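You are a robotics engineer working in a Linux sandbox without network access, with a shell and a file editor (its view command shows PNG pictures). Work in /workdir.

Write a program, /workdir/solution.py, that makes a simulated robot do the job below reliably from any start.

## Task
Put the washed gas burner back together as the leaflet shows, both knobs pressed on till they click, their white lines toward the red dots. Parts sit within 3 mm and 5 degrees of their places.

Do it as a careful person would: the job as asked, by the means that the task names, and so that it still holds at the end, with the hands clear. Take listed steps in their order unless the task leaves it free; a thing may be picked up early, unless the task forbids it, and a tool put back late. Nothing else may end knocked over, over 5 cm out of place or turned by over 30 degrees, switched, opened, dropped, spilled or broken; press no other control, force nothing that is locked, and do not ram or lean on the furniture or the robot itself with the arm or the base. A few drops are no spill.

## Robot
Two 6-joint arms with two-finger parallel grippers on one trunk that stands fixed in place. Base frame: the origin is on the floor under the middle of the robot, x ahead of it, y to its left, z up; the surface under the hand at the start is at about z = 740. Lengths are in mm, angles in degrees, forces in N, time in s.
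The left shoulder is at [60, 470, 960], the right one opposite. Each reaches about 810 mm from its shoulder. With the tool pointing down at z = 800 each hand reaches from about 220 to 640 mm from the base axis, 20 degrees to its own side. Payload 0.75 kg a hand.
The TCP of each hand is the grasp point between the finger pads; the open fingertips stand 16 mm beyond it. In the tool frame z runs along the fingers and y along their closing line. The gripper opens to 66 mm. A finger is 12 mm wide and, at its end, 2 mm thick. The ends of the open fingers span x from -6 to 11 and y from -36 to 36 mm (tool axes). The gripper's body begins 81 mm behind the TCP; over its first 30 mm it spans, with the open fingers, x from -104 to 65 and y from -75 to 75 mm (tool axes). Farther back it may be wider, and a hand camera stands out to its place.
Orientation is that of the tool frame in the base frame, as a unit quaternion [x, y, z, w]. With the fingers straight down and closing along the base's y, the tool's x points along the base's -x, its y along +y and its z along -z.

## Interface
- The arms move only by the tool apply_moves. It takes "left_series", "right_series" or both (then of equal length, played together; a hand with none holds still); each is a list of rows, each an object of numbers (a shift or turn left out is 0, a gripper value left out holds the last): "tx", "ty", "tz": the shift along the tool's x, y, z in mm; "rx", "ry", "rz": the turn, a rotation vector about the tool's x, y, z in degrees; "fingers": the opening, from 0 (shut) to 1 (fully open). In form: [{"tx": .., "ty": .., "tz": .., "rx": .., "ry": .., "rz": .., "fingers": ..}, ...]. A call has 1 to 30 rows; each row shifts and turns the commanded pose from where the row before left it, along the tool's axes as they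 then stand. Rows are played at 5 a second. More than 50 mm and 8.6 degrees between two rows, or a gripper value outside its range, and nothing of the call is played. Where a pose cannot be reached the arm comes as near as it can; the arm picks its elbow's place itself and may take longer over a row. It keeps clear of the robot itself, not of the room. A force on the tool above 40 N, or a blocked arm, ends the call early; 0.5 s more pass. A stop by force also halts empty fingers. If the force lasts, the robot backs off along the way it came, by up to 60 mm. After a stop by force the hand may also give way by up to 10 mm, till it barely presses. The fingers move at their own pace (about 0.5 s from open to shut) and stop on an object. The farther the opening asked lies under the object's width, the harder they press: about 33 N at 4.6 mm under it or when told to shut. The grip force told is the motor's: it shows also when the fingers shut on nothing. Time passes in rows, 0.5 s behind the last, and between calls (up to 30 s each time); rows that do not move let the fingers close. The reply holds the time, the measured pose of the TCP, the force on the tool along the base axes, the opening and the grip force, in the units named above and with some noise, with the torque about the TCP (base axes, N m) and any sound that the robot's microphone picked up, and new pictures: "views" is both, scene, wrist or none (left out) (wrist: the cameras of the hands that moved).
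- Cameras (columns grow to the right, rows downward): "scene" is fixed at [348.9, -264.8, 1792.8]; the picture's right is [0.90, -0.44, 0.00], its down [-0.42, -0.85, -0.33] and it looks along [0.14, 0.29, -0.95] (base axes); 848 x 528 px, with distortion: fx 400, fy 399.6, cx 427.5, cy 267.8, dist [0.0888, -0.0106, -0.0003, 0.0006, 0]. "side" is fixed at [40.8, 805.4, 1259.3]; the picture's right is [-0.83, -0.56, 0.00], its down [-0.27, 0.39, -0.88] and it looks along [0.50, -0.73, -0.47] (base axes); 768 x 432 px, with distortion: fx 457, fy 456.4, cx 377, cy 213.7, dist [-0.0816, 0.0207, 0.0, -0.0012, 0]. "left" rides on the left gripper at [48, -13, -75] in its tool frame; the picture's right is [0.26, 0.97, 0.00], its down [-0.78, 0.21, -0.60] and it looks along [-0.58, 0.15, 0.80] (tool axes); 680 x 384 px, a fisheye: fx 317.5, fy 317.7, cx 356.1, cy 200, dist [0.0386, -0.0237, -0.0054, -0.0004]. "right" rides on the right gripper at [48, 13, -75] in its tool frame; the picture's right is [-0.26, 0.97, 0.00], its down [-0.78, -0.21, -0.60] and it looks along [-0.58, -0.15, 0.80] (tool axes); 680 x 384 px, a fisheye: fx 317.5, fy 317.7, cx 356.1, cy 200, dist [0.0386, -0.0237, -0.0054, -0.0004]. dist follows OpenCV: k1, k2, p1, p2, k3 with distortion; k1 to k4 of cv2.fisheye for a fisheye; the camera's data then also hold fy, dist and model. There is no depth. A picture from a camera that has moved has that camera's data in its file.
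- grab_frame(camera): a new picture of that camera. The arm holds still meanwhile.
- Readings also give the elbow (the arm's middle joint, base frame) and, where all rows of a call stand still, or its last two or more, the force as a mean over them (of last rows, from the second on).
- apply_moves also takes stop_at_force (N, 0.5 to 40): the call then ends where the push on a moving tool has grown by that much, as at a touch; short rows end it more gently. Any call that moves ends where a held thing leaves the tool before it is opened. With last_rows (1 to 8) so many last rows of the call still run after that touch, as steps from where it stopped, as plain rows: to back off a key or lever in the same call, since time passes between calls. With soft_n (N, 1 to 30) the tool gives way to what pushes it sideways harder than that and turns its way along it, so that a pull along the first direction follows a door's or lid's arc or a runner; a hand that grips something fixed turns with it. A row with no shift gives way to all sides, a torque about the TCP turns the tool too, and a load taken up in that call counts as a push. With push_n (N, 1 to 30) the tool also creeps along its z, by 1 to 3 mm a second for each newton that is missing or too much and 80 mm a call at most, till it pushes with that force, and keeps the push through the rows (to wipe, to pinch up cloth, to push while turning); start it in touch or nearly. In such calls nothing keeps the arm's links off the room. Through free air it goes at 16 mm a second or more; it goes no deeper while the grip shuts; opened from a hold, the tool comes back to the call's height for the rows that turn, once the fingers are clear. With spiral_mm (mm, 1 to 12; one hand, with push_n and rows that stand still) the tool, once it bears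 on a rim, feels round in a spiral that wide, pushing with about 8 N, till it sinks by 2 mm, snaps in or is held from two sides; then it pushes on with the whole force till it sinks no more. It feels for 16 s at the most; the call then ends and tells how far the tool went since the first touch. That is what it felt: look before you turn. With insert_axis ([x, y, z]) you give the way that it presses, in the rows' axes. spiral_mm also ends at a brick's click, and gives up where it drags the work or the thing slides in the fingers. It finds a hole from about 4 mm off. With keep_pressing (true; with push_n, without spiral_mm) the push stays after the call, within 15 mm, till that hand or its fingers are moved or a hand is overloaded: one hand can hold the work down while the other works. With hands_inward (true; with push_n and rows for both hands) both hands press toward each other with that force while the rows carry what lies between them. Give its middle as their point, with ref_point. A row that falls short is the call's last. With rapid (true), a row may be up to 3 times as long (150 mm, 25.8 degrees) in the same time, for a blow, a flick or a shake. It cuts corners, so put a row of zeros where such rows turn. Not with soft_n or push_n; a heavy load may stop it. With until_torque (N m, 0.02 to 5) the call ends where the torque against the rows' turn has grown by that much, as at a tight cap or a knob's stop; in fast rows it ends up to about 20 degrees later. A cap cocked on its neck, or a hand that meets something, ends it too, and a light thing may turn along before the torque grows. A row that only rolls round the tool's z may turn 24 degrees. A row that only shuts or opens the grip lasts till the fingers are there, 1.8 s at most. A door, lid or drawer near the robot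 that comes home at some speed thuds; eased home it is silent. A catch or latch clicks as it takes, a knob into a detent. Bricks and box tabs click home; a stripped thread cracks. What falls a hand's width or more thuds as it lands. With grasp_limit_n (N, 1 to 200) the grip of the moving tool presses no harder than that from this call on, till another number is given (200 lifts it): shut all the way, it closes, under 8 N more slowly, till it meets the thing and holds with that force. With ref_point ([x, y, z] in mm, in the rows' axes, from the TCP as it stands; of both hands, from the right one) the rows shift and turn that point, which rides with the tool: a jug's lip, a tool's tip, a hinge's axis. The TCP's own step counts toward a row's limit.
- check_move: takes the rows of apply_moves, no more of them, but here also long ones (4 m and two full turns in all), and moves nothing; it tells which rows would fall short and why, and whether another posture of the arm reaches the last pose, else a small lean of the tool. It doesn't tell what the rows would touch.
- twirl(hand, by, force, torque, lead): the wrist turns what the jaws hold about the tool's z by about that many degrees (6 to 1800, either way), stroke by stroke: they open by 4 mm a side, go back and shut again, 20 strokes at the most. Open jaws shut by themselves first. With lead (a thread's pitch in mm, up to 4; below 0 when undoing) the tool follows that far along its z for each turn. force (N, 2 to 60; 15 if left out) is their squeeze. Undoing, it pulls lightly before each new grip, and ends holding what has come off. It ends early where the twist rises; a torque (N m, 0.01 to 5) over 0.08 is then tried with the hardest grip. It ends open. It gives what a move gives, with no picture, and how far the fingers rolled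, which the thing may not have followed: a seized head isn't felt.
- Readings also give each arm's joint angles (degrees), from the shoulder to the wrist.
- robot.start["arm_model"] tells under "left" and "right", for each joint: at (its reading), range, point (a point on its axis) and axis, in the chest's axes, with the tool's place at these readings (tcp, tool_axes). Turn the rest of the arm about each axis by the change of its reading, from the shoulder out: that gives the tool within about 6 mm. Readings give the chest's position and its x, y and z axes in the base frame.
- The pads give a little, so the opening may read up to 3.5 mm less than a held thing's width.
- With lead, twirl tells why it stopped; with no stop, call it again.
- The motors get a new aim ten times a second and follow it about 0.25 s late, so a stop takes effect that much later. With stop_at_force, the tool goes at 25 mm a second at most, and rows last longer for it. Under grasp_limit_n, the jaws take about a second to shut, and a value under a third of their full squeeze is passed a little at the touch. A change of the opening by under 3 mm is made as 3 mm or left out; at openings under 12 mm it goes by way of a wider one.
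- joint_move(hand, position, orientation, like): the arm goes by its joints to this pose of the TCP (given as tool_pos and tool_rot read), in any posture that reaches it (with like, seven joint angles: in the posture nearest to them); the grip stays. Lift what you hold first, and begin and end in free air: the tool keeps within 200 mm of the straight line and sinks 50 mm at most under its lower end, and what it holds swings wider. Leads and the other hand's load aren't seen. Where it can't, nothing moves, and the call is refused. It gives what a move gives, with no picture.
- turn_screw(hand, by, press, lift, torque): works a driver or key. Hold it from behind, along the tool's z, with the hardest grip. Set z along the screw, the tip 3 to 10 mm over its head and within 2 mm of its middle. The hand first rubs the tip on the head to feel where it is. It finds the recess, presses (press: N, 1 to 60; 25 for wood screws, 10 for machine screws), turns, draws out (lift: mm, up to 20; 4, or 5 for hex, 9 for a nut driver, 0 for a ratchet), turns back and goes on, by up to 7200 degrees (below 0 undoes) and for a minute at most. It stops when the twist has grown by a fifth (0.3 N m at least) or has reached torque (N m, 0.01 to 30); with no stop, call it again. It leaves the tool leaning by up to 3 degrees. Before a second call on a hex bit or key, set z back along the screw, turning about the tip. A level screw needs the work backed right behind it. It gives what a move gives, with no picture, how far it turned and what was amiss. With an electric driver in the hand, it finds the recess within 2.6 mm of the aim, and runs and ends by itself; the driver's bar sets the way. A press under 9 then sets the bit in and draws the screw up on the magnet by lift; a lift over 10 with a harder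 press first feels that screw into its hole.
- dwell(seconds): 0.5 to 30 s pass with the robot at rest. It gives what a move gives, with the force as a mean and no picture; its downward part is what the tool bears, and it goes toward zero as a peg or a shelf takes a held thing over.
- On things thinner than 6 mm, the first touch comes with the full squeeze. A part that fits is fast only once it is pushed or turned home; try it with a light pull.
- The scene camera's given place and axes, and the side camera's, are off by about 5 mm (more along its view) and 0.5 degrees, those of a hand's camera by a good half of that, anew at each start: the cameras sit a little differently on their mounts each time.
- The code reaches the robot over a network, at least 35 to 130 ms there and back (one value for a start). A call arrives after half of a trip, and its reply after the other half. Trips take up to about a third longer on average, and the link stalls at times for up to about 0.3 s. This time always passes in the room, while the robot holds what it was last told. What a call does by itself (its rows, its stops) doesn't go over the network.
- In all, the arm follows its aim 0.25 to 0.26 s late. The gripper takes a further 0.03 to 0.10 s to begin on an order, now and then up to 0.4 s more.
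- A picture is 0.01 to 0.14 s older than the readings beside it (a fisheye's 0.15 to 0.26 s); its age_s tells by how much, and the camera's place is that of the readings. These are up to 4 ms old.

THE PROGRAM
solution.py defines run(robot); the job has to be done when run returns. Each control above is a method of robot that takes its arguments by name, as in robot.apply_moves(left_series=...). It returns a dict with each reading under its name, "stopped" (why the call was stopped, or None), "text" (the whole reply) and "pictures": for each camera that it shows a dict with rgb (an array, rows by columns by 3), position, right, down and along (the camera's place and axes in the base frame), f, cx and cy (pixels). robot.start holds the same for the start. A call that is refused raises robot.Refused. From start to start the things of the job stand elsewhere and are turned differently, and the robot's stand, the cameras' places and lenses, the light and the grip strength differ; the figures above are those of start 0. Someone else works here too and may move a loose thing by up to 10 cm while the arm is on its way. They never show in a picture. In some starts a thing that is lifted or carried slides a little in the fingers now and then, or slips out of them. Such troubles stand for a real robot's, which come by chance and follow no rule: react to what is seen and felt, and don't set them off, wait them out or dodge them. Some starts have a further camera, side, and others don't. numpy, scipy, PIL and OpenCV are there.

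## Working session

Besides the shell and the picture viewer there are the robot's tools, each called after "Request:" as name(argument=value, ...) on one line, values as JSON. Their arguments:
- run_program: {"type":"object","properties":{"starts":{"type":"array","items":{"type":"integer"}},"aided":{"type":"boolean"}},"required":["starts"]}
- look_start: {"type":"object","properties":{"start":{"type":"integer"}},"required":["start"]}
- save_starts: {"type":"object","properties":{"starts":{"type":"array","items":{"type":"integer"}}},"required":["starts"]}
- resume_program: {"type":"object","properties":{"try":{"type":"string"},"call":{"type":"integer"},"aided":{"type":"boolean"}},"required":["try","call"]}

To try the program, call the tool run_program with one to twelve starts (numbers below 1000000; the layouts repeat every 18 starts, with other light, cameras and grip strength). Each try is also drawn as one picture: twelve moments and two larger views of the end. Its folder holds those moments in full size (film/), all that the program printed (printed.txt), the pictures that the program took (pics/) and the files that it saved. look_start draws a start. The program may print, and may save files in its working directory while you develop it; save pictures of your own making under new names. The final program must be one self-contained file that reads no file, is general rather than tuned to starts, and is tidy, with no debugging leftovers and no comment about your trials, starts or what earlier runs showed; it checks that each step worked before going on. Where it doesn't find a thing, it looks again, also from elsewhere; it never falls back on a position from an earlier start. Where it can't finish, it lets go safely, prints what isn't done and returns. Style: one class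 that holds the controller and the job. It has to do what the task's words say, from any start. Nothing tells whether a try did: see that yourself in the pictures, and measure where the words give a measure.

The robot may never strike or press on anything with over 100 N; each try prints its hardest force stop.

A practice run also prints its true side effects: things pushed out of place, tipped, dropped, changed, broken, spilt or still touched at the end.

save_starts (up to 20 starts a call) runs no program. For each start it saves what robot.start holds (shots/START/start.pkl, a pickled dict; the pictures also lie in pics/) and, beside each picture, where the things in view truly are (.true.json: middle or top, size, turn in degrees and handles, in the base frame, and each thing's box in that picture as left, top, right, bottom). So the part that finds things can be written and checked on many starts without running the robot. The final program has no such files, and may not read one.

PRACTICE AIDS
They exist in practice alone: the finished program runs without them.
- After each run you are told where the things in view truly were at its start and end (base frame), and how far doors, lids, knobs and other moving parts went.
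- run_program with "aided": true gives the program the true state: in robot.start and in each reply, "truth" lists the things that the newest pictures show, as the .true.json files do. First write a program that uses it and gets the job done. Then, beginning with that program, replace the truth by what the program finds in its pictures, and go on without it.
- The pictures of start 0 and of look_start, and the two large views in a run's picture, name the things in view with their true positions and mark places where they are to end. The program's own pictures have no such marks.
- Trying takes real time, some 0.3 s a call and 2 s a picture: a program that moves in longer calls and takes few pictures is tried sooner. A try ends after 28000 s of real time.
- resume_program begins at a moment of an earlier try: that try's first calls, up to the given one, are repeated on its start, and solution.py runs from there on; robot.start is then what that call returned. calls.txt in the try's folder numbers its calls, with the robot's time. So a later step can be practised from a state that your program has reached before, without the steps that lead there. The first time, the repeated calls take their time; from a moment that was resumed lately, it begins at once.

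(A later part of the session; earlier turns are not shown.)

```bash
cd /workdir; cat src/d_job.py | sed -n 420,790p
```

```text
        """Looks at the base from well-spread orientations of the hand."""
        self._park(self._other(arm))
        used, good = [], 0
        for attempt in range(14):
            target = apply(self.base, np.array([(-55., 0, 0)]))[0]
            distance = (200, 250)[attempt % 2] if good else 270
            tools, costs = self._viewpoints(arm, target, distance, 25 if good > 1 else 45)
            if used:
                apart = [np.linalg.norm(untwist(between(tool, tools))[:, 3:], axis=1) for tool in used]
                costs -= np.minimum(np.min(apart, 0), 90) / 15
            if costs.min() < np.inf:
                used.append(tools[costs.argmin()])
                with suppress(Setback):
                    self._travel(arm, used[-1], FULL_OPENING)
                    good += self._measure_base(self._look(arm), 70 if good < 4 else 0) is not None
            if good == 7:
                return
        raise Setback(f'the {arm.name} camera does not find the base')

    def _adopt(self, part, result, picture):
        """Takes over a fit. A round part keeps its spin, unless it is a knob and shows its line."""
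        spin = 0 if part.kind is PRONG else -heading(between(part.pose, result.pose))
        part.pose, part.cov = result.pose @ turn('z', spin), result.cov
        if part.kind is KNOB:
            spin = read_line(picture, part.pose, self._screens(part))
            part.pose, part.line_seen = part.pose @ turn('z', spin or 0), spin is not None

    def _measure(self, part, picture):
        """Refines a resting part's pose with a picture. Returns how well it shows there, or 0."""
        cov = part.cov + spread([1.5, 1.5, 0.5, 0.2, 0.2, 1], level_axes(part.kind, part.pose))
        result = hunt(picture, part.kind.shape, part.pose, cov, self._screens(part))
        say('measure', part.kind.name, result.quality, result.count, result.pose[:3, 3], heading(result.pose), float(tilt(result.pose)), (result.pose - part.pose)[:3, 3])  #D
        if result.quality < 0.5 or result.count < 20:
            return 0
        self._adopt(part, result, picture)
        if self._blind(part) and tilt(part.pose) < 30:
            return 0
        share = result.count / len(outline(picture, part.kind.shape, part.pose).points)
        return result.quality * min(0.4 + 0.7 * share, 1)

    def _measure_held(self, arm, picture):
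        """Measures how the part sits in the hand; it is taken to have slid only where it shows.

        It may have sunk by its weight, been pushed up by its seat, or swung between the pads.
        """
        part, tool = arm.held, self._tool(arm)
        kind, screens = part.kind, self._screens(part)
        row, column = divmod(part.grasp, len(kind.spins))
        expected = tool @ squared(part.grip, kind.grasps[row, column])
        pad = between(expected, tool @ PAD)
        sway = 3 if kind in (BOWL, RING) or part.hold.risk > 5 else 0.5
        aside = unit(np.cross(DOWN, tool[:3, 1]))
        ways = np.c_[[np.cross(tool[:3, 1], aside), aside] @ expected[:3, :3], np.zeros((2, 3))]
        steady = spread([1, 0.4, 1, sway, 1.5, sway], pad)
        slid = spread([1.5, 0.4, 1.5, sway, 3, sway], pad) + 16 * np.outer(ways[0], ways[0])
        swung = spread([5, 0.5, 5, 2 * sway, 15, 2 * sway], pad) + 3 * slid

        def attempt(cov, start=None, reaches=(5, 3, 2, 1.5)):
            return fit(picture, kind.shape, expected, cov, start, screens, reaches, folds=True)

        def merit(result):
            away = untwist(between(expected, result.pose))
            surprise = np.sqrt(away @ np.linalg.solve(slid, away) / max(result.count, 1))
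            return (result.support - 0.4 * surprise) * (result.count > 0.6 * results[0].count)

        results = [attempt(steady, None, (2, 1.5)), attempt(steady)]
        if max(result.support for result in results) < 0.92:
            results += [attempt(slid, start) for start in expected @ twist(SLIDES @ ways)]
            results += [attempt(swung, start)
                        for start in guesses(picture, kind.shape, expected, swung, screens)]
        best = max(results, key=merit)
        say('held', results[0].support, best.support, best.count, untwist(between(tool @ PAD, best.pose @ pad)), 'opening', arm.opening)  #D
        part.pose, part.cov = tool @ part.grip, steady
        if best.support > 0.45 and best.count > 20:
            self._adopt(part, best, picture)
            part.grip = between(tool, part.pose)
            likeness = (part.grip @ kind.grasps[row])[:, :3, :3].trace(0, 1, 2)
            part.grasp = row * len(kind.spins) + likeness.argmax()

    def _measure_placed(self, part, seat, picture):
        """Measures a part that was let go on its seat. Returns whether the picture shows it."""
        kind = part.kind
        self._measure_base(picture)
        place, screens = self.base @ seat, self._screens(part)
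        if kind is not PRONG:
            place = place @ turn('z', heading(between(place, part.pose)))
        play = spread([0.8, 0.8, 0.6, 1.5, 2.5, 1] if kind is PRONG else [1, 1, 0.7, 1, 1, 1])
        part.pose, part.cov = place @ shift(0, 0, 1.5), spread([4, 4, 5, 5, 5, 5])
        best = steady = hunt(picture, kind.shape, place, play, screens)
        astray = hunt(picture, kind.shape, part.pose, part.cov, screens)
        if astray.quality > best.quality + 0.15 and astray.count > 0.6 * best.count:
            best = astray
        say('placed', kind.name, steady.quality, best.quality, best.count, untwist(between(place, best.pose)))  #D
        shown = best.quality > 0.55 and best.count > 20
        if shown:
            self._adopt(part, best, picture)
        return shown

    def _sits(self, part, seat, slack=3.5):
        """Whether the part, as last measured, is on its seat; one that is cocked stands proud."""
        off, points = between(self.base @ seat, part.pose), part.kind.points
        rise = (apply(off, points) - points)[:, 2].max()
        say('sits', float(rise), off[:3, 3], float(tilt(off)), heading(off))  #D
        return (rise < slack and np.hypot(*off[:2, 3]) < 6 and tilt(off) < 2.5 + slack
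                and (part.kind not in KEYED or abs(heading(off)) < 1 + slack)
                and (part.kind is not KNOB or part.line_seen and part.clicked))

    def _confirm(self, part, seat, picture=None):
        """Whether a part that was let go sits; where a picture leaves doubt, it looks again."""
        views = (self._look_at(part, self.base @ seat, sight) for sight in SLANTS)
        for picture in filter(None, chain([picture], views)):
            if self._measure_placed(part, seat, picture) and self._sits(part, seat):
                part.seat = seat
                return True
        return False

    # ------------------------------------------------------------------------------------ finding

    def _find_base(self, picture):
        stances = shift(0, 0, PLATE) @ turn('z', np.arange(-20, 21, 5))
        _, pose = scan(picture, BASE, stances, (500, 0), (220, 280), 4, 1)[0]
        pose = fit(picture, BASE, pose, spread([5, 5, 0.01, 0.01, 0.01, 4]), reaches=(3, 2, 1.5)).pose
        self.state[24:] = *pose[:3, 3], heading(pose)
        self.prior = self.state.copy(), np.linalg.inv(self.cov)

    def _find_fixtures(self, picture):
        x, y = self.state[24:26]
        stances = shift(0, 0, TABLE) @ turn('z', np.arange(-15, 16, 3))
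        self.trays = []
        for side in (1, -1):
            _, pose = scan(picture, TRAY, stances, (x - 20, y + side * 310), (130, 120), 5, 1)[0]
            self.trays.append(fit(picture, TRAY, pose, spread([8, 8, 0.1, 0.1, 0.1, 2]),
                                  others=[(BASE_BODY, self.base)]).pose)
        stances = shift(0, 0, TABLE + 2) @ turn('z', np.arange(-24, 25, 3))
        merit, pose = scan(picture, LEAFLET, stances, (x + 230, y), (80, 200), 8, 1)[0]
        self.leaflet = pose if merit > 0.4 else shift(x + 190, y, TABLE)

    def _sightings(self, part, picture, centre, extent, count):
        """Likely poses of a part within a rectangle, best first; known things are passed over."""
        kind, places = part.kind, []
        for other in self.parts:
            if other.known and other is not part:
                picture = without(picture, apply(other.pose, other.kind.points))
        for level in (TRAY_FLOOR, PLATE)[:1 + part.dropped]:
            for stances in [kind.upright, *kind.fallen * part.dropped]:
                shape = kind.marks if stances is kind.upright else kind.shape
                found = scan(picture, shape, shift(0, 0, level) @ stances, centre, extent, 3, 9)
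                places += [(merit, level, pose) for merit, pose in found]
        poses = [self._grounded(kind, pose)
                 for _, level, pose in sorted(places, key=lambda place: -place[0])
                 if abs(self._floor(middle(kind, pose)[None])[0] - level) < 10
                 and self._vacant(part, pose)]
        return poses[:count]

    def _vacant(self, part, pose):
        """Whether a part could be at a pose, as nothing else is known to be there."""
        taken = [(apply(self.base, GAS_INLET[0].points).mean(0), 45),
                 *((middle(other.kind, other.pose), 15)
                   for other in self.parts if other is not part and other.known)]
        spot = middle(part.kind, pose)
        return (abs(spot[1] - self.state[25]) < WORK_WIDTH
                and all(np.linalg.norm((spot - at)[:2]) > room for at, room in taken))

    def _survey(self, picture):
        """Takes a first guess at each part's place from the scene camera."""
        for kind, count, tray in STOCK:
            centre = self.trays[tray][:2, 3] + (50, 0)
            for _ in range(count):
                part = Record(kind=kind, seat=None, known=True, dropped=False, touched=False,
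                              inspected=False, clicked=False, line_seen=False,
                              spurned=np.zeros((2, kind.grasps.size // 16)))
                poses = self._sightings(part, picture, centre, (230, 200), 1)
                self._suppose(part, poses[0] if poses else self.trays[tray])
                part.home = part.pose
                self.parts.append(part)

    @staticmethod
    def _suppose(part, pose, propped=False):
        """Gives a part a rough pose. A prong in its holder hangs a little to its arm's side."""
        sigmas = [5, 5, 0.7, 0.3, 0.3, 8]
        if propped:
            pose, sigmas = shift(0, 0, 5) @ pose, [5, 5, 6, 10, 10, 10]
        elif part.kind is PRONG and tilt(pose) < 1:
            pose, sigmas = pose @ shift(0, 0, 0.4) @ turn('y', -2.3), [5, 5, 0.7, 1, 1, 8]
        elif part.kind is CAP or tilt(pose) > 1:
            sigmas = [5, 5, 0.7, 2, 2, 8]
        part.pose, part.cov = pose, spread(sigmas, level_axes(part.kind, pose))

    def _seek(self, part, pictures, centre, extent):
        """Gives a part the pose about a place that the pictures bear out best, if there is one."""
        best, part.known = (0.68, part.pose, part.cov), False
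        poses = [pose for picture in pictures
                 for pose in self._sightings(part, picture, centre, (extent, extent), 5)]
        for pose, propped in product(poses + [part.pose] * part.dropped, range(1 + part.dropped)):
            self._suppose(part, pose, propped)
            scores, spots = zip(*((self._measure(part, picture), middle(part.kind, part.pose))
                                  for picture in pictures))
            discord = max(np.linalg.norm(spots[-1] - spots[0]) - 2.5, 0)
            score = np.mean(scores) - 0.015 * discord - 0.08 * propped - 0.03 * (tilt(pose) > 1)
            if score > best[0] and self._vacant(part, part.pose):
                best, part.known = (score, part.pose, part.cov), True
        _, part.pose, part.cov = best
        say('sought', part.kind.name, part.known, best[0], middle(part.kind, part.pose), part.pose[:3, 2])  #D

    def _take_stock(self, picture, centre, wanted):
        """Measures the tray and the loose parts about a place, and seeks those that have gone."""
        nearest = int(np.argmin([np.linalg.norm(tray[:2, 3] - centre) for tray in self.trays]))
        for sigma in (10, 45):
            cov = spread([sigma, sigma, 0.3, 0.1, 0.1, 1.5])
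            result = hunt(picture, TRAY, self.trays[nearest], cov, self._screens(TRAY))
            say('tray', result.quality, result.count, (result.pose - self.trays[nearest])[:2, 3])  #D
            if result.quality > 0.6 + sigma / 200 and result.count > 70:
                self.trays[nearest] = result.pose
                break
        near = [part for part in self.parts if part.seat is None and part is not wanted
                and np.linalg.norm(part.pose[:2, 3] - centre) < 110]
        near = [wanted, *(part for part in near if self._in_view(part, picture))]
        for part in near:
            part.known = (part.known or not part.dropped) and self._measure(part, picture) > 0
        for part in near:
            if not part.known:
                part.dropped |= wanted.dropped
                self._seek(part, [picture], centre, 130)
            part.inspected |= part.known
            if part.known and not part.touched and tilt(part.pose) < 8:
                standing = shift(part.pose[:3, 3]) @ turn('z', heading(part.pose))
                part.home = self._grounded(part.kind, standing)

    def _in_view(self, part, picture):
        """Whether the picture would show enough of a part at its pose to measure it."""
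        points = outline(picture, part.kind.shape, part.pose, 3, self._screens(part)).points
        uv = project(picture, apply(between(picture.pose, part.pose), points))
        return pixel(picture.free, uv).sum() > 28

    def _places(self, part):
        """Where to look for a part: where it was, where the scene camera suggests, then all over."""
        yield part.pose
        centre = self.state[24:26]
        for _ in range(1 if part.dropped else 2):
            poses = self._sightings(part, self._overview(), centre, (330, WORK_WIDTH), 20)
            for _ in range(4):
                if poses:
                    yield poses[0]
                    poses = [pose for pose in poses if np.hypot(*(pose - poses[0])[:2, 3]) > 60]
            part.dropped = True
        for y, x in product((150, 300, 450, 0, -150, -300, -450), (340, 500, 660)):
            yield self._grounded(part.kind, shift(x, centre[1] + y, 0))

    def _locate(self, part):
        """Finds a part with a hand's camera, and measures it and what stands around it.

        How a dropped part lies is settled by two close looks, from above and from aslant.
        """
        kind = part.kind
        for pose in self._places(part):
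            for attempt in range(3):
                wide, centre = part.dropped and not attempt, middle(kind, pose)[:2]
                standing = kind is PRONG and tilt(pose) < 20 and not part.dropped
                picture = self._look_at(part, pose, SLANTS[0] if standing else np.abs(pose[2, :3]),
                                        wide)
                if picture is None:
                    break
                self._take_stock(picture, centre, part)
                if not part.known:
                    break
                pose, found = part.pose, middle(kind, part.pose)[:2]
                if np.linalg.norm(found - centre) < 45 and not wide:
                    if part.dropped:
                        pictures = filter(None, [picture, self._look_at(part, pose, SLANTS[0])])
                        self._seek(part, list(pictures), found, 24)
                    if part.known:
                        part.dropped = False
                        return
        raise DeadEnd(f'the {kind.name} is nowhere to be seen')

    # ----------------------------------------------------------------------------------- planning

    def _handling(self, part, grasps, pose, lift, graze=0):
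        """For each arm, the cost of each grasp of a part at a pose from which it is lifted.

        At a high cost the hand may graze its surroundings so deeply.
        """
        kind, points = part.kind, self._obstacles(part, pose)
        points = points[np.linalg.norm(points - pose[:3, 3], axis=1) < 280]
        tools = pose @ grasps
        backs = shift([[(0, 0, -hold.approach)] for hold in kind.holds])
        stages = np.array([tools, tools @ backs, shift(0, 0, lift) @ tools])
        costs = np.array([strain(self._joints(arm, stages)).max(0) for arm in self.arms])
        costs += (tilt(tools @ OVER) / 50) ** 2
        for row, hold in enumerate(kind.holds):
            headroom = self._headroom(tools[row], hold.opening) + 3
            costs[:, row, headroom < 0.5] = np.inf
            which = costs[:, row].min(0) < np.inf
            if which.any():
                gaps = np.min([clearance(stage[row, which], points, hold.width, hold.opening)
                               for stage in stages] + [headroom[which]], 0)
                crowding = 4 * ramp(gaps, 16, 2.5) ** 2 + 10 * np.maximum(2.5 - gaps, 0)
                costs[:, row, which] += np.where(gaps > 0.5 - graze, crowding, np.inf)
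        return costs

    def _station(self, part, pose, lift=HOVER):
        """What it costs each arm with each grasp to bring a part to a pose, and to take it again.

        A round part may arrive at any spin, so a held one gets the spin that suits its hand.
        """
        kind, grasps, arm = part.kind, part.kind.grasps.copy(), self._holder(part)
        if arm:
            row, column = divmod(part.grasp, len(kind.spins))
            grasps[row] = kind.spins @ np.linalg.inv(part.grip @ kind.spins[column])
        taking = putting = self._handling(part, grasps, pose, lift)
        if kind not in KEYED:
            putting = np.broadcast_to(taking.min(2, keepdims=True), taking.shape)
            if arm:
                pose = pose @ kind.spins[taking[arm.index, row].argmin()] @ kind.spins[column].T
        return Record(pose=pose, taking=taking.reshape(2, -1), putting=putting.reshape(2, -1))

    def _rests(self, part):
        """The stations at which a part can be set down, on the emptiest spot of each tray."""
        kind, around = part.kind, cKDTree(self._obstacles(part)[:, :2])
        grid = np.array(list(product(range(-120, 121, 15), range(-90, 91, 15), [0])))
        stances = [] if kind is PRONG else list(turn('z', range(0, 360 if kind is KNOB else 1, 45)))
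        if kind in (TUBE, PRONG):
            stances += [stance for fallen in kind.fallen[:2] for stance in fallen[::2]]
        poses = [part.home] if kind is PRONG else []
        for tray in self.trays:
            gaps = around.query(apply(tray, grid)[:, :2])[0] - (kind.high - kind.low).max() / 2
            best = np.argmax(np.minimum(gaps, 55) - np.linalg.norm(grid, axis=1) / 8)
            if gaps[best] > 5:
                spot = tray @ shift(grid[best])
                poses += [self._grounded(kind, spot @ stance) for stance in stances]
        return [self._station(part, pose) for pose in poses]

    @staticmethod
    def _standoff(arm, tools, back=STANDOFF):
        return shift(0, SIDES[arm.name] * 60, 0) @ tools @ shift(0, 0, -back)

    def _pass_table(self, kind):
        """For each left and right grasp, the cost of holding a part with both, and its pose then."""
        if kind.name not in self.pass_tables:
            grasps = kind.grasps.reshape(-1, 4, 4)
            poses = np.tile(MEETING, (1500, 1, 1))
            poses[:, :3, :3] = Rotation.random(len(poses), random_state=0).as_matrix()
            poses = poses @ shift(-kind.middle)
            left, right = (np.array([self._meeting_strain(arm, poses @ grasp) for grasp in grasps])
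                           for arm in self.arms)
            best = np.array([(row + right).argmin(1) for row in left])
            costs = np.take_along_axis(left, best, 1) + np.take_along_axis(right, best.T, 1).T
            gaps = np.zeros(costs.shape)
            for k, grasp in enumerate(grasps):
                hold = kind.holds[k // len(kind.spins)]
                hand = apply(grasp, hand_points(hold.width + 6))
                others = np.flatnonzero((costs[k] < np.inf) | (costs[:, k] < np.inf))
                rows = others // len(kind.spins)
                for width, opening in {(other.width, other.opening) for other in kind.holds}:
                    some = others[[kind.holds[row].width == width for row in rows]]
                    if len(some):
                        gaps[k, some] = np.min([
                            clearance(grasps[some] @ shift(0, 0, -back), hand, width, opening)
                            for back in (0, 40)], 0)
            gaps = np.minimum(gaps, gaps.T)
            costs += np.where(gaps > 6, 4 * ramp(gaps, 25, 6) ** 2, np.inf)
            self.pass_tables[kind.name] = Record(costs=costs, poses=poses, best=best)
        return self.pass_tables[kind.name]

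    def _meeting_strain(self, arm, tools):
        """How awkward it is to hold a part for the other hand; each has to keep to its side."""
        costs = np.full(len(tools), np.inf, np.float32)
        fair = (tools[:, 1, 2] * SIDES[arm.name] < -0.35) & (tools[:, 2, 2] < 0.2)
        stages = np.array([tools[fair], self._standoff(arm, tools[fair])])
        costs[fair] = strain(self._joints(arm, stages)).max(0) / 2
        return costs
```

```bash
cd /workdir; cat src/d_job.py | sed -n 790,1090p; cat src/e_run.py
```

```text
        return costs

    def _plan(self, part, seat):
        """The next move on the cheapest way to a seat: to pick, put, pass or set down the part."""
        kind, arm = part.kind, self._holder(part)
        tolls, risks = (np.repeat(column, len(kind.spins)) + part.spurned
                        for column in zip(*((hold.toll, hold.risk) for hold in kind.holds)))
        if not arm:
            poses = [part.pose, part.pose @ OTHER_END][:1 + (kind is TUBE and tilt(part.pose) > 45)]
            picking = [self._handling(part, kind.grasps, pose, 35, 3).reshape(2, -1) + risks
                       for pose in poses]
        goal = self._station(part, self.base @ seat, kind.entry + HOVER)
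        rests, passing = [], np.full((1, 1), np.inf)
        for effort, bearable in enumerate((9, 9 if kind is PRONG else 35, np.inf)):
            if effort == 1 and kind is not PRONG:
                rests = self._rests(part)
            if effort == 2:
                passing = self._pass_table(kind).costs
            onward = goal.putting + tolls
            for _ in range(4 if rests else 3):
                taking = onward + risks
                passes = np.array([passing + taking[1], passing.T + taking[0]])
                options = np.array(np.broadcast_arrays(
                    goal.putting + tolls, passes.min(2) + REGRASP,
                    *(rest.putting + (rest.taking + taking).min() + REGRASP for rest in rests)))
                onward = options.min(0)
            if arm:
                choices = options[:, arm.index, part.grasp]
                choices[0] = np.inf if self._blind(part) else choices[0]
            cost = (choices if arm else picking + onward).min()
            if cost < bearable:
                break
        else:
            raise DeadEnd(f'no grasp takes the {kind.name} to its place')
        if not arm:
            end, hand, grasp = np.unravel_index((picking + onward).argmin(), np.shape(picking))
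            return Record(act=self._pick, arm=self.arms[hand], grasp=grasp, pose=poses[end],
                          cost=cost)
        choice = choices.argmin()
        if choice == 1:
            grasp, table = passes[arm.index, part.grasp].argmin(), self._pass_table(kind)
            pose = table.poses[table.best[(part.grasp, grasp)[::SIDES[arm.name]]]]
            return Record(act=self._pass, arm=self._other(arm), grasp=grasp, pose=pose, cost=cost)
        act, station = (self._set_down, rests[choice - 2]) if choice else (self._put, goal)
        return Record(act=act, arm=arm, grasp=part.grasp, pose=station.pose, cost=cost)

    def _spurn(self, part, move):
        """Makes the grasp of a move that went wrong, and those like it, dearer in later plans."""
        grasps = part.kind.grasps.reshape(-1, 4, 4)
        apart = untwist(between(grasps[move.grasp], grasps)) / (15, 15, 15, 25, 25, 25)
        part.spurned[move.arm.index] += 4 * np.exp(-np.sum(apart ** 2, 1))

    def _choose(self, kind, seat):
        """The loose part of a kind that is left on the plate, or else the easiest to fit."""
        def cost(part):
            try:
                return self._plan(part, seat).cost
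            except Setback:
                return np.inf

        loose = [part for part in self.parts if part.kind is kind and part.seat is None]
        for part in loose:
            if part.dropped:
                self._locate(part)
        loose = [part for part in loose if middle(kind, part.pose)[2] > PLATE] or loose
        return min(loose, key=cost) if len(loose) > 1 else loose[0]

    # ----------------------------------------------------------------------------------- handling

    def _close_on(self, arm, part, grasp):
        """Brings the open fingers from before a part to one of its grasps and shuts them."""
        kind = part.kind
        hold = kind.holds[grasp // len(kind.spins)]
        goal = part.pose @ kind.grasps.reshape(-1, 4, 4)[grasp]
        self._move(arm, shift(0, 0, 2) @ goal @ shift(0, 0, 10 - hold.approach))
        miss = self._creep(arm, goal, PAD[:3, 3], goal[:3, 2])[-1] @ goal[:3, :3]
        closed = np.hypot(*miss[:2]) < 4.5 and -4.5 < miss[2] < 7
        if closed:
            self._play(arm, [], 0, rest=3)
            closed = max(hold.width - 4.5, 0.4 * hold.width) < arm.opening < hold.width + 2.5
            say('closed', arm.opening, hold.width)  #D
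        if not closed:
            self._withdraw(arm, hold, hold.approach)
            raise Setback(f'the fingers did not close on the {kind.name}')
        part.grip = squared(between(self._tool(arm), part.pose), between(part.pose, goal))
        part.grasp, part.hold, part.touched, arm.held = grasp, hold, True, part

    def _withdraw(self, arm, hold, distance):
        """Eases off, opens the fingers and draws them straight back."""
        arm.held = None
        with suppress(Halt):
            self._play(arm, [arm.joints + lags(arm.name, arm.joints)[0] + arm.bias])
        self._play(arm, [], hold.opening, rest=2)
        self._move(arm, self._tool(arm) @ shift(0, 0, -distance))

    def _pick(self, part, move):
        arm, kind = move.arm, part.kind
        row, column = divmod(move.grasp, len(kind.spins))
        hold, part.pose = kind.holds[row], move.pose
        self._park(self._other(arm))
        goal = part.pose @ kind.grasps[row, column] @ shift(0, 0, -hold.approach)
        self._travel(arm, goal, hold.opening)
        if not self._measure(part, self._look(arm)):
            raise Setback(f'the {kind.name} is no longer where it was')
        if (np.linalg.norm(untwist(between(move.pose, part.pose)).reshape(2, 3), axis=1) > 7).any():
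            return
        self._close_on(arm, part, move.grasp)
        start = self._tool(arm)
        if tilt(part.pose) < 20 and (kind is PRONG or part.pose[2, 3] > PLATE - 10):
            self._creep(arm, shift(0, 0, 18) @ start, part.grip[:3, 3], -DOWN)
        self._move(arm, shift(0, 0, 35) @ start)
        self._measure_held(arm, self._look(arm))

    def _pass(self, part, move):
        taker, giver, kind = move.arm, self._other(move.arm), part.kind
        self._travel(giver, move.pose @ np.linalg.inv(part.grip))
        self._measure_held(giver, self._look(giver))
        row, column = divmod(move.grasp, len(kind.spins))
        goal, hold = part.pose @ kind.grasps[row, column], part.hold
        self._travel(taker, self._standoff(taker, goal), kind.holds[row].opening)
        leaver = taker
        try:
            self._move(taker, goal @ shift(0, 0, -max(kind.holds[row].approach, 45)))
            picture = self._look(taker)
            mask_fingers(picture, between(self._tool(giver), picture.pose), giver.opening)
            part.pose = self._tool(giver) @ part.grip
            part.cov = spread([3, 3, 3, 2, 2, 2], shift(kind.middle))
            self._measure(part, picture)
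            self._close_on(taker, part, move.grasp)
            giver.held, leaver = None, giver
            self._withdraw(giver, hold, STANDOFF)
        finally:
            self._move(leaver, self._standoff(leaver, self._tool(leaver), 10))
            self._park(leaver)
        self._measure_held(taker, self._look(taker))

    def _set_down(self, part, move):
        arm = move.arm
        self._travel(arm, shift(0, 0, HOVER) @ move.pose @ np.linalg.inv(part.grip))
        self._measure_held(arm, self._look(arm))
        goal = shift(DOWN) @ move.pose @ np.linalg.inv(part.grip)
        self._creep(arm, goal, part.grip[:3, 3], DOWN, lambda ahead: 5)
        self._withdraw(arm, part.hold, part.hold.approach)
        self._suppose(part, move.pose)
        self._locate(part)

    def _put(self, part, move):
        """Lowers the part into its seat; where it bears on a rim, lifts it and tries close by."""
        arm, kind, planned = move.arm, part.kind, part.grip
        seat, hover, misses = between(self.base, move.pose), kind.entry + HOVER, []

        def force(ahead):
            guided = 4 < ahead < kind.guided - kind.release
            return 5.5 if not guided else 30 if kind is KNOB else 10

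        self._travel(arm, shift(0, 0, hover) @ move.pose @ kind.cant @ np.linalg.inv(part.grip))
        while not part.clicked:
            if len(misses) == 10:
                raise Setback(f'the {kind.name} does not go in')
            place = self._sight(arm) @ seat
            if np.linalg.norm(untwist(between(planned, part.grip))[3:]) > 7 or self._blind(part):
                return
            doubt = 2 * place[:2, :3] @ part.cov[:3, :3] @ place[:2, :3].T + np.eye(2)
            aim = likeliest(doubt * (1 + 0.3 * len(misses)), misses)
            goal = shift(*aim, 0) @ place @ kind.cant @ np.linalg.inv(part.grip)
            self._move(arm, shift(0, 0, hover) @ goal)
            track = self._creep(arm, shift(0, 0, kind.release) @ goal, part.grip[:3, 3], DOWN, force)
            say('inserted', len(misses), aim, untwist(between(place, part.pose)), part.clicked)  #D
            if part.clicked:
                break
            if kind is not KNOB and len(misses) > 1 and (part.pose - place)[2, 3] > kind.guided:
                self._feel_for_hole(arm)
                say('felt', untwist(between(place, part.pose)))  #D
            height = (part.pose - place)[2, 3]
            if kind is not KNOB and height < kind.guided:
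                self._sight(arm)
                if self._sits(part, seat, kind.guided):
                    break
            misses.append(aim + track[np.argmax(track[:, 2] < track[-1, 2] + 2), :2])
            with suppress(Halt):
                self._move(arm, shift(0, 0, hover - height) @ self._tool(arm))
        self._withdraw(arm, part.hold, part.hold.approach)
        if not self._confirm(part, seat, self._look(arm)):
            raise Setback(f'the {kind.name} is not seen on its seat')

    def _feel_for_hole(self, arm):
        """Lets a part that bears on a rim feel about in a spiral till it sinks."""
        with suppress(Halt):
            self._play(arm, [], rest=3, push_n=10, spiral_mm=4,
                       insert_axis=(DOWN @ self._tool(arm)[:3, :3]).tolist())
        arm.command, arm.adrift = arm.joints, True

    @staticmethod
    def _blind(part):
        """Whether the part is a knob whose white line did not show at the last look."""
        return part.kind is KNOB and not part.line_seen

    def _sight(self, arm):
        """Measures the base and the held part in one picture. Returns the base's pose in it."""
        picture = self._look(arm)
        base = self._measure_base(picture)
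        self._measure_held(arm, picture)
        return self.base if base is None else base

    # -------------------------------------------------------------------------------- the whole job

    def _prepare(self):
        """Finds everything from afar, calibrates both arms, then inspects the parts from close by."""
        self._forget()
        picture = self._overview()
        self._find_base(picture)
        self._find_fixtures(picture)
        self._survey(picture)
        seen = self.base
        for arm in self.arms[::-1]:
            self._calibrate(arm)
        say('state', self.state)  #D
        fix = self.scene_fix = self.base @ np.linalg.inv(seen)
        self.trays, self.leaflet = [fix @ pose for pose in self.trays], fix @ self.leaflet
        for part in self.parts:
            part.pose, part.home = fix @ part.pose, fix @ part.home
        for part in self.parts:
            with suppress(Setback):
                if not part.inspected:
                    self._locate(part)
        checkpoint(self, 'prepared')  #D

    def _fit_part(self, kind, seat):
        """Brings a part of a kind to a seat, and starts afresh after each setback."""
        patience = 12
        while True:
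            part, move = next((arm.held for arm in self.arms if arm.held), None), None
            try:
                if part is None:
                    part = self._choose(kind, seat)
                    self._locate(part)
                    if part.touched and self._sits(part, seat, kind.guided):
                        self._confirm(part, seat)
                for moves_left in range(12, -1, -1):
                    if part.clicked and part.seat is None:
                        self._give_up_on(part, seat)
                    if part.seat is not None:
                        return
                    if not moves_left:
                        raise Setback(f'the {kind.name} keeps shifting in the hand')
                    move = self._plan(part, seat)
                    say('MOVE', kind.name, move.act.__name__, move.arm.name, move.cost, move.grasp, tilt(kind.grasps.reshape(-1, 4, 4)[move.grasp] @ turn('x', 180)), 'q', move.arm.joints)  #D
                    move.act(part, move)
            except Setback as setback:
                say('SETBACK', setback)  #D
                patience -= setback.weight
                if patience <= 0:
                    raise
                if move is not None:
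                    self._spurn(part, move)

    def _give_up_on(self, part, seat):
        """Leaves a knob as it is: once it has clicked, it can't be pulled off to try again."""
        arm = self._holder(part)
        if arm:
            self._withdraw(arm, part.hold, part.hold.approach)
        part.seat = seat
        self.flaws.append('a knob has clicked on, but it is not seen to point at its red dot')

    def _assemble(self):
        """Fits the parts in their order, then makes sure that the loose ones on top still sit."""
        for kind, seat in STEPS[self.done:]:
            self._fit_part(kind, seat)
            self.done += 1
            checkpoint(self, self.done - 1)  #D
        for part in self.parts:
            if part.kind in (CAP, PRONG):
                seat, part.seat = part.seat, None
                if not self._confirm(part, seat):
                    self._fit_part(part.kind, seat)

    def _clear_away(self):
        """Sets down whatever is still held, and takes the hands away."""
        for arm in self.arms:
            part = arm.held
            with suppress(Setback):
                if part:
                    rest = min(self._rests(part), key=lambda at: at.putting[arm.index, part.grasp])
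                    self._set_down(part, Record(arm=arm, pose=rest.pose))
        for arm in 2 * self.arms:
            with suppress(Setback):
                self._park(arm)

    def run(self):
        try:
            try:
                self._prepare()
            except Setback:
                self._prepare()
            self._assemble()
        except Setback as setback:
            left = [part.kind.name for part in self.parts if part.seat is None]
            self.flaws.append(f'{setback}; not fitted: {", ".join(left) or "any part"}')
        self._clear_away()
        print(f'Not done: {"; ".join(self.flaws)}.' if self.flaws else 'The burner is assembled.')
def run(robot):
    BurnerJob(robot).run()
```

```bash
cd /workdir; cat src/b_shapes.py
```

```text
# ----------------------------------------------------------------------------------------- shapes


def solid(rings, look, closed=False):
    """A mesh of quads through a stack of rings of points; look names its colour, if it counts."""
    count, size, _ = rings.shape
    i, j = np.mgrid[:count if closed else count - 1, :size]
    up, on = (i + 1) % count * size, (j + 1) % size
    quads = np.stack([i * size + j, i * size + on, up + on, up + j], -1).reshape(-1, 4)
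    points = rings.reshape(-1, 3)
    corners = points[quads]
    normals = unit(np.cross(corners[:, 2] - corners[:, 0], corners[:, 3] - corners[:, 1]))
    faces = {(a, b): face for face, quad in enumerate(quads.tolist())
             for a, b in zip(quad, quad[1:] + quad[:1])}
    edges = np.array([(a, b, face, faces[b, a]) for (a, b), face in faces.items()
                      if a < b and (b, a) in faces])
    sharp = normals[edges[:, 2:]].prod(1).sum(1) < 0.6
    return Record(points=points, quads=quads, normals=normals, edges=edges, sharp=sharp, look=look)


def lathe(profile, look, at=(0, 0, 0), sides=32, hollow=False):
    """A round solid; its profile (radius, height) runs outward, up and inward again."""
    if not hollow:
        profile = [(1e-3, profile[0][1]), *profile, (1e-3, profile[-1][1])]
    radius, height = np.array(profile, float).T[..., None]
    angle = np.arange(sides) * 2 * np.pi / sides
    radius = radius * (1 + (np.pi / sides) ** 2 / 3)
    rings = np.stack([radius * np.cos(angle), radius * np.sin(angle), height + 0 * angle], -1)
    return solid(rings + at, look, hollow)


def slab(sections, half, look, pose=np.eye(4)):
    """A plate in the x-z plane; each section is a left and a right corner (x, z), bottom first."""
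    rings = np.array([[(a, -half, b), (c, -half, d), (c, half, d), (a, half, b)]
                      for a, b, c, d in sections], float)
    ends = [ring.mean(0) + 1e-3 * (ring - ring.mean(0)) for ring in rings[[0, -1]]]
    return solid(apply(pose, np.array([ends[0], *rings, ends[1]])), look)


def box(x0, x1, half, z0, z1, look, pose=np.eye(4)):
    return slab([(x0, z0, x1, z0), (x0, z1, x1, z1)], half, look, pose)


def basin(profile, half_x, half_y, look):
    """A solid with rounded corners; its profile (radius of the corners, height) runs upward."""
    angles = np.radians([90 * side + angle for side in range(4)
                         for angle in (*np.zeros(7), 22.5, 45, 67.5)])
    corners = np.array([(1, -1), (1, 1), (-1, 1), (-1, -1), (1, -1)]) * (half_x, half_y)
    shares = np.minimum(np.arange(10) / 6, 1)[:, None]
    spine = np.vstack([a + shares * (b - a) for a, b in zip(corners, corners[1:])])
    outward = np.stack([np.cos(angles), np.sin(angles)], -1)
    rings = [np.c_[spine + radius * outward, np.full(40, z)] for radius, z in profile]
    return solid(np.array([rings[0] * (1e-3, 1e-3, 1), *rings, rings[-1] * (1e-3, 1e-3, 1)]), look)


def dot(radius, at, look):
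    return lathe([(radius, 0.1), (radius, 0.12)], look, at, 16)


def cloud(shape, spacing=6):
    """Points spread over the faces of a shape."""
    patches = []
    for mesh in shape:
        for a, b, c, d in mesh.points[mesh.quads]:
            u, v = (np.linspace(0, 1, int(max(map(np.linalg.norm, sides)) / spacing * 1.5) + 2)
                    for sides in ((b - a, c - d), (d - a, c - b)))
            low, high = a + u[:, None] * (b - a), d + u[:, None] * (c - d)
            patches.append((low + v[:, None, None] * (high - low)).reshape(-1, 3))
    points = np.vstack(patches)
    points = points[np.argsort(-points[:, 2] - 0.1 * np.hypot(*points.T[:2]))]
    return points[np.unique(np.round(points / spacing), axis=0, return_index=True)[1]]


def hand_points(opening):
    """Points spread over the hand, in the tool's axes."""
    z, x0, x1, y0, y1 = FINGER.T + opening / 2 * np.array([0, 0, 0, 1, 1])[:, None]
    rings = np.array([(x0, y0, z), (x1, y0, z), (x1, y1, z), (x0, y1, z)]).transpose(2, 0, 1)
    finger = cloud([solid(rings, None)], 8)
    body = cloud([box(*row, None) for row in HAND_BODY], 22)
    return np.vstack([finger, finger * (1, -1, 1), body])


def holds(width, room, contact, leans, yaws=(0,), back=0.0, toll=0.0, risk=0.0):
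    """Ways to hold a part, one for each lean and yaw about a contact frame in the part's axes.

    The room is left beside the part as the fingers come, and a shallow hold stays back from the
    contact. The risk counts against taking the part so, and the toll against fitting it so.
    """
    return [Record(width=width, opening=width + 2 * room, toll=toll, risk=risk,
                   tool=contact @ pointing(yaw, lean) @ shift(0, 0, -back) @ np.linalg.inv(PAD))
            for yaw in yaws for lean in leans]


def kind(name, shape, ways, entry, guided, falls, release=-2, spins=range(0, 360, 15),
         marks=None, turns=(0,), cant=0):
    """A kind of part.

    Its grasps are tool poses in its axes: a row for each way to hold it, a column for each spin
    about its axis. At the entry's height above its seat it can first touch, below the guided
    height it is surely in, and the hand takes it down to the release height at most. The falls
    are the turns by which it can lie tipped over. Upright it is known by its marks, and it may
    stand at each of the turns. It goes in leaning by the cant, against the way that it sags.
    """
    points, spins = cloud(shape, 4), turn('z', np.array(spins))
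    low, high = points.min(0), points.max(0)
    for way in ways:
        x, y, z = (apply(np.linalg.inv(way.tool), points) - PAD[:3, 3]).T
        way.approach = max(32, 20 - z[(np.abs(x) < 20) & (np.abs(y) < way.opening / 2 + 9)].min())
    fallen = []
    for fall in falls:
        tipped = fall @ shift(-(low + high) / 2)
        angles = np.arange(0, 1 if fall is OVER else 360, 15)
        fallen.append(shift(0, 0, -apply(tipped, points)[:, 2].min()) @ turn('z', angles) @ tipped)
    return Record(name=name, shape=shape, points=cloud(shape), skin=cKDTree(points), low=low,
                  high=high, middle=(low + high) / 2, holds=ways, spins=spins,
                  grasps=np.array([spins @ way.tool for way in ways]), entry=entry, guided=guided,
                  release=release, marks=marks or shape, upright=turn('z', np.array(turns)),
                  fallen=fallen, cant=turn('y', cant))


TABLE = 740.0          # heights in the robot's frame
TRAY_FLOOR = 744.0
PLATE = 810.0

# The base's axes start in the middle of the burner, on the plate; x leads away from the knobs.
SOCKETS = [turn('z', angle) @ shift(98, 0, 0) for angle in (315, 225, 45, 135)]
NOZZLES = [shift(0, y, 20.2) for y in (-15, 15)]
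SPINDLES = [shift(-138, y, 0) for y in (-55, 55)]
BASE_BODY = [box(-170, 110, 115, -62, 0, None)]
BASE = [lathe([(35, 0), (35, 13.7), (32, 14), (32, 20.2)], None),
        *(box(-13.25, 13.25, 7.8, 0, 17.35, 'dark', at) for at in SOCKETS),
        *(lathe([(3.7, 0), (3.7, 10.7), (3.1, 11.3)], 'brass', at[:3, 3], 16) for at in NOZZLES),
        *(lathe([(2.85, 0), (2.85, 13.1), (2.25, 13.7)], 'brass', at[:3, 3], 16)
          for at in SPINDLES),
        *(dot(3.7, at[:3, 3] + (28, 0, 0), 'red') for at in SPINDLES),
        *(dot(1.7, (at @ turn('z', angle) @ shift(28.1, 0, 0))[:3, 3], 'dark')
          for at in SPINDLES for angle in (90, 135))]
GAS_INLET = [box(110, 135, 9, -50, -30, None, shift(0, -70, 0))]
HOLDER = [box(-14, 14, 8.5, 0, 18.5, None)]
TRAY = [basin([(12, 0), (18, 9), (18, 11), (17, 12)], 147, 117, 'cream')]
TRAY_RIM = [*(box(x - 3, x + 3, 135, 11, 13, None) for x in (-162, 162)),
            *(box(-165, 165, 3, 11, 13, None, shift(0, y, 0)) for y in (-132, 132))]
LEAFLET = [box(0, 2, 212, 0, 300, 'white', turn('y', 29.5))]
ROBOT_STAND = [box(175, 190, 590, 780, 848, None)]

LEANS = (-50, -35, -20, -10, 0, 10, 20, 28, 35, 42, 48, 54)
FEW_LEANS = (-35, -20, 0, 15, 30, 45)
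FLAT_LEANS = (-110, -90, -75, -62, 62, 75, 90, 110)
EDGE_LEANS = (-56, -50, -44, -38, 44, 50, 56)
UPWARD_LEANS = (-150, -120, 120, 150, 180)
OVER = turn('x', 180)
NEVER = np.inf         # the toll of a hold that only serves to turn a part over or to pass it on

BOWL = kind('drip bowl',
            [lathe([(35.5, 0), (62.7, 0), (75, 15.6), (75, 17), (73, 17), (61.7, 2.4),
                    (35.5, 2.4)], 'dark', sides=48, hollow=True)],
            holds(2, 4.5, shift(0, 70.2, 11.5) @ turn('x', -28), (-15, 0, 15), (0, 180)),
            entry=20.2, guided=7, falls=[])
TUBE = kind('mixer tube',
            [lathe([(7.2, 0), (7.9, 0.7), (7.9, 21.3), (7.2, 22), (5.5, 22), (4.2, 20.5)], 'brass',
                   sides=24), dot(4.2, (0, 0, 20.5), 'dark')],
            [*holds(15.8, 6, shift(0, 0, 15.5), LEANS),
             *holds(15.8, 4, shift(0, 0, 15.5), LEANS, back=3.5, toll=3),
             *holds(15.8, 4, shift(0, 0, 11), (-90, 70, 110), back=3, toll=NEVER),
             *holds(22, 4, shift(0, 0, 11) @ turn('x', 90), (-20, 0, 20), back=3, toll=NEVER,
                    risk=4)],
            entry=11.3, guided=6, falls=[turn('x', 90)])
OTHER_END = shift(0, 0, 22) @ OVER   # both ends of a tube are alike
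HEAD_DOTS = [dot(3.7, turn('z', angle)[:3, 0] * 41.3 + (0, 0, 35.3), 'dark')
             for angle in range(0, 360, 60)]
HEAD = kind('burner head',
            [lathe([(32.8, 0), (32.8, 34.7), (50, 34.7), (50, 35.3), (33, 35.3), (33, 40), (32, 41),
                    (30, 41), (29, 40), (29, 35.3), (12.1, 35.3), (12.1, 52.1), (11.2, 53)],
                   'steel', sides=40), *HEAD_DOTS],
            holds(24.2, 6, shift(0, 0, 49), LEANS), entry=30, guided=4.5, falls=[turn('x', 63.6)],
            marks=HEAD_DOTS, turns=range(0, 60, 6))
RING = kind('flame ring',
            [lathe([(33.3, 0), (51, 0), (51, 7.7), (46.9, 12.5), (33.3, 12.5)], 'brass', sides=48,
                   hollow=True)],
            [*holds(17.7, 5, shift(0, 42.15, 13.2), LEANS, (0, 180)),
             *holds(17.7, 5, shift(0, 42.15, 1) @ OVER, FEW_LEANS, toll=NEVER)],
            entry=6, guided=4.4, falls=[OVER], release=1.5)
CROWN = kind('burner crown', [lathe([(19, 0), (19, 25.2), (18.2, 26)], 'brass')],
             [*holds(38, 5, shift(0, 0, 20), LEANS),
              *holds(38, 5, shift(0, 0, 9), (*FLAT_LEANS, *UPWARD_LEANS), toll=NEVER)],
             entry=17.7, guided=9, falls=[turn('x', 90)])
CAP = kind('burner cap',
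           [lathe([(11.2, 0), (11.2, 7.9), (20.5, 7.9), (22, 9.4), (22, 14.3), (20.3, 16)],
                  'dark')],
           [*holds(44, 6, shift(0, 0, 13), LEANS),
            *holds(22.4, 6, shift(0, 0, -2) @ OVER, FEW_LEANS, toll=NEVER)],
           entry=8, guided=3.8, falls=[turn('x', 40), OVER])
PRONG_TOP = [(-10, 73.4, 10, 73.4), (-10, 73.41, 10, 87.8), (-10, 73.42, 4.6, 93),
             (-10.01, 73.43, -10, 92.2), (-56, 80.7, -56, 89.6)]
PRONG_ARM = shift(-10, 0, 82.8) @ turn('y', 2.9)
PRONG_FACES = turn('x', [90, -90]) @ shift(0, 0, 5.3)   # to take it when it lies flat
PRONG = kind('pan prong', [slab([(-10, 0, 10, 0), *PRONG_TOP], 4.35, 'dark')],
             [*holds(8.7, 8, shift(0, 0, 42), LEANS + FLAT_LEANS, (180,)),
              *holds(8.7, 8, shift(0, 0, 42), LEANS + FLAT_LEANS, toll=3),
              *holds(8.7, 8, shift(0, 0, 62), LEANS + FLAT_LEANS, (180,), toll=3),
              *holds(8.7, 8, shift(-1, 0, 81), LEANS + FLAT_LEANS, (0, 180), toll=7, risk=3),
              *holds(8.7, 8, shift(-38, 0, 85), LEANS + FLAT_LEANS, (0, 180), toll=NEVER, risk=3),
              *holds(8.7, 8, shift(0, 0, 10), UPWARD_LEANS, (0, 180), toll=NEVER),
              *holds(20, 7, shift(0, 0, 40), EDGE_LEANS + FLAT_LEANS, (90, 270), toll=1),
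              *holds(20, 7, shift(0, 0, 33), (38, *EDGE_LEANS, *FLAT_LEANS), (90, 270), toll=2),
              *holds(20, 7, shift(0, 0, 58), FLAT_LEANS, (90, 270), toll=4),
              *(way for z, face in product((8, 20, 33, 46, 59), PRONG_FACES)
                for way in holds(20, 4.5, shift(0, 0, z) @ face, FEW_LEANS, (90, 270), toll=9,
                                 risk=10 - z / 20)),
              *(way for x, face in product((12, 24, 36), PRONG_FACES)
                for way in holds(18.8 - 0.215 * x, 4.5, PRONG_ARM @ shift(-x, 0, 0) @ face,
                                 FEW_LEANS, (0, 180), toll=NEVER, risk=11 + x / 10))],
             entry=17.4, guided=9, spins=[0], turns=range(-102, -77, 6), cant=3,
             falls=[*turn('x', [90, -90, 0, 45, -45]) @ turn('y', -60.3), *turn('y', [90, 183.2])],
             marks=[slab([(-10, 19, 10, 19), *PRONG_TOP], 4.35, 'dark')])
KNOB_LINE = [box(0.2, 12.8, 1.6, 24, 24.15, 'white')]
KNOB = kind('knob',
            [lathe([(19, 0), (19, 4), (17, 7.2), (14.8, 7.2), (15, 21.1), (12.8, 24)], 'dark')],
            [*(way for lean in LEANS
               for way in holds(30.5, 6, shift(0, 0, 17), [lean], toll=(lean / 24) ** 6)),
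             *holds(38, 5, shift(0, 0, 2), (*FLAT_LEANS, *UPWARD_LEANS), toll=NEVER)],
            entry=13.7, guided=9, falls=[turn('x', 103), OVER], release=-12)
KEYED = (PRONG, KNOB)   # these have to sit at one heading
```

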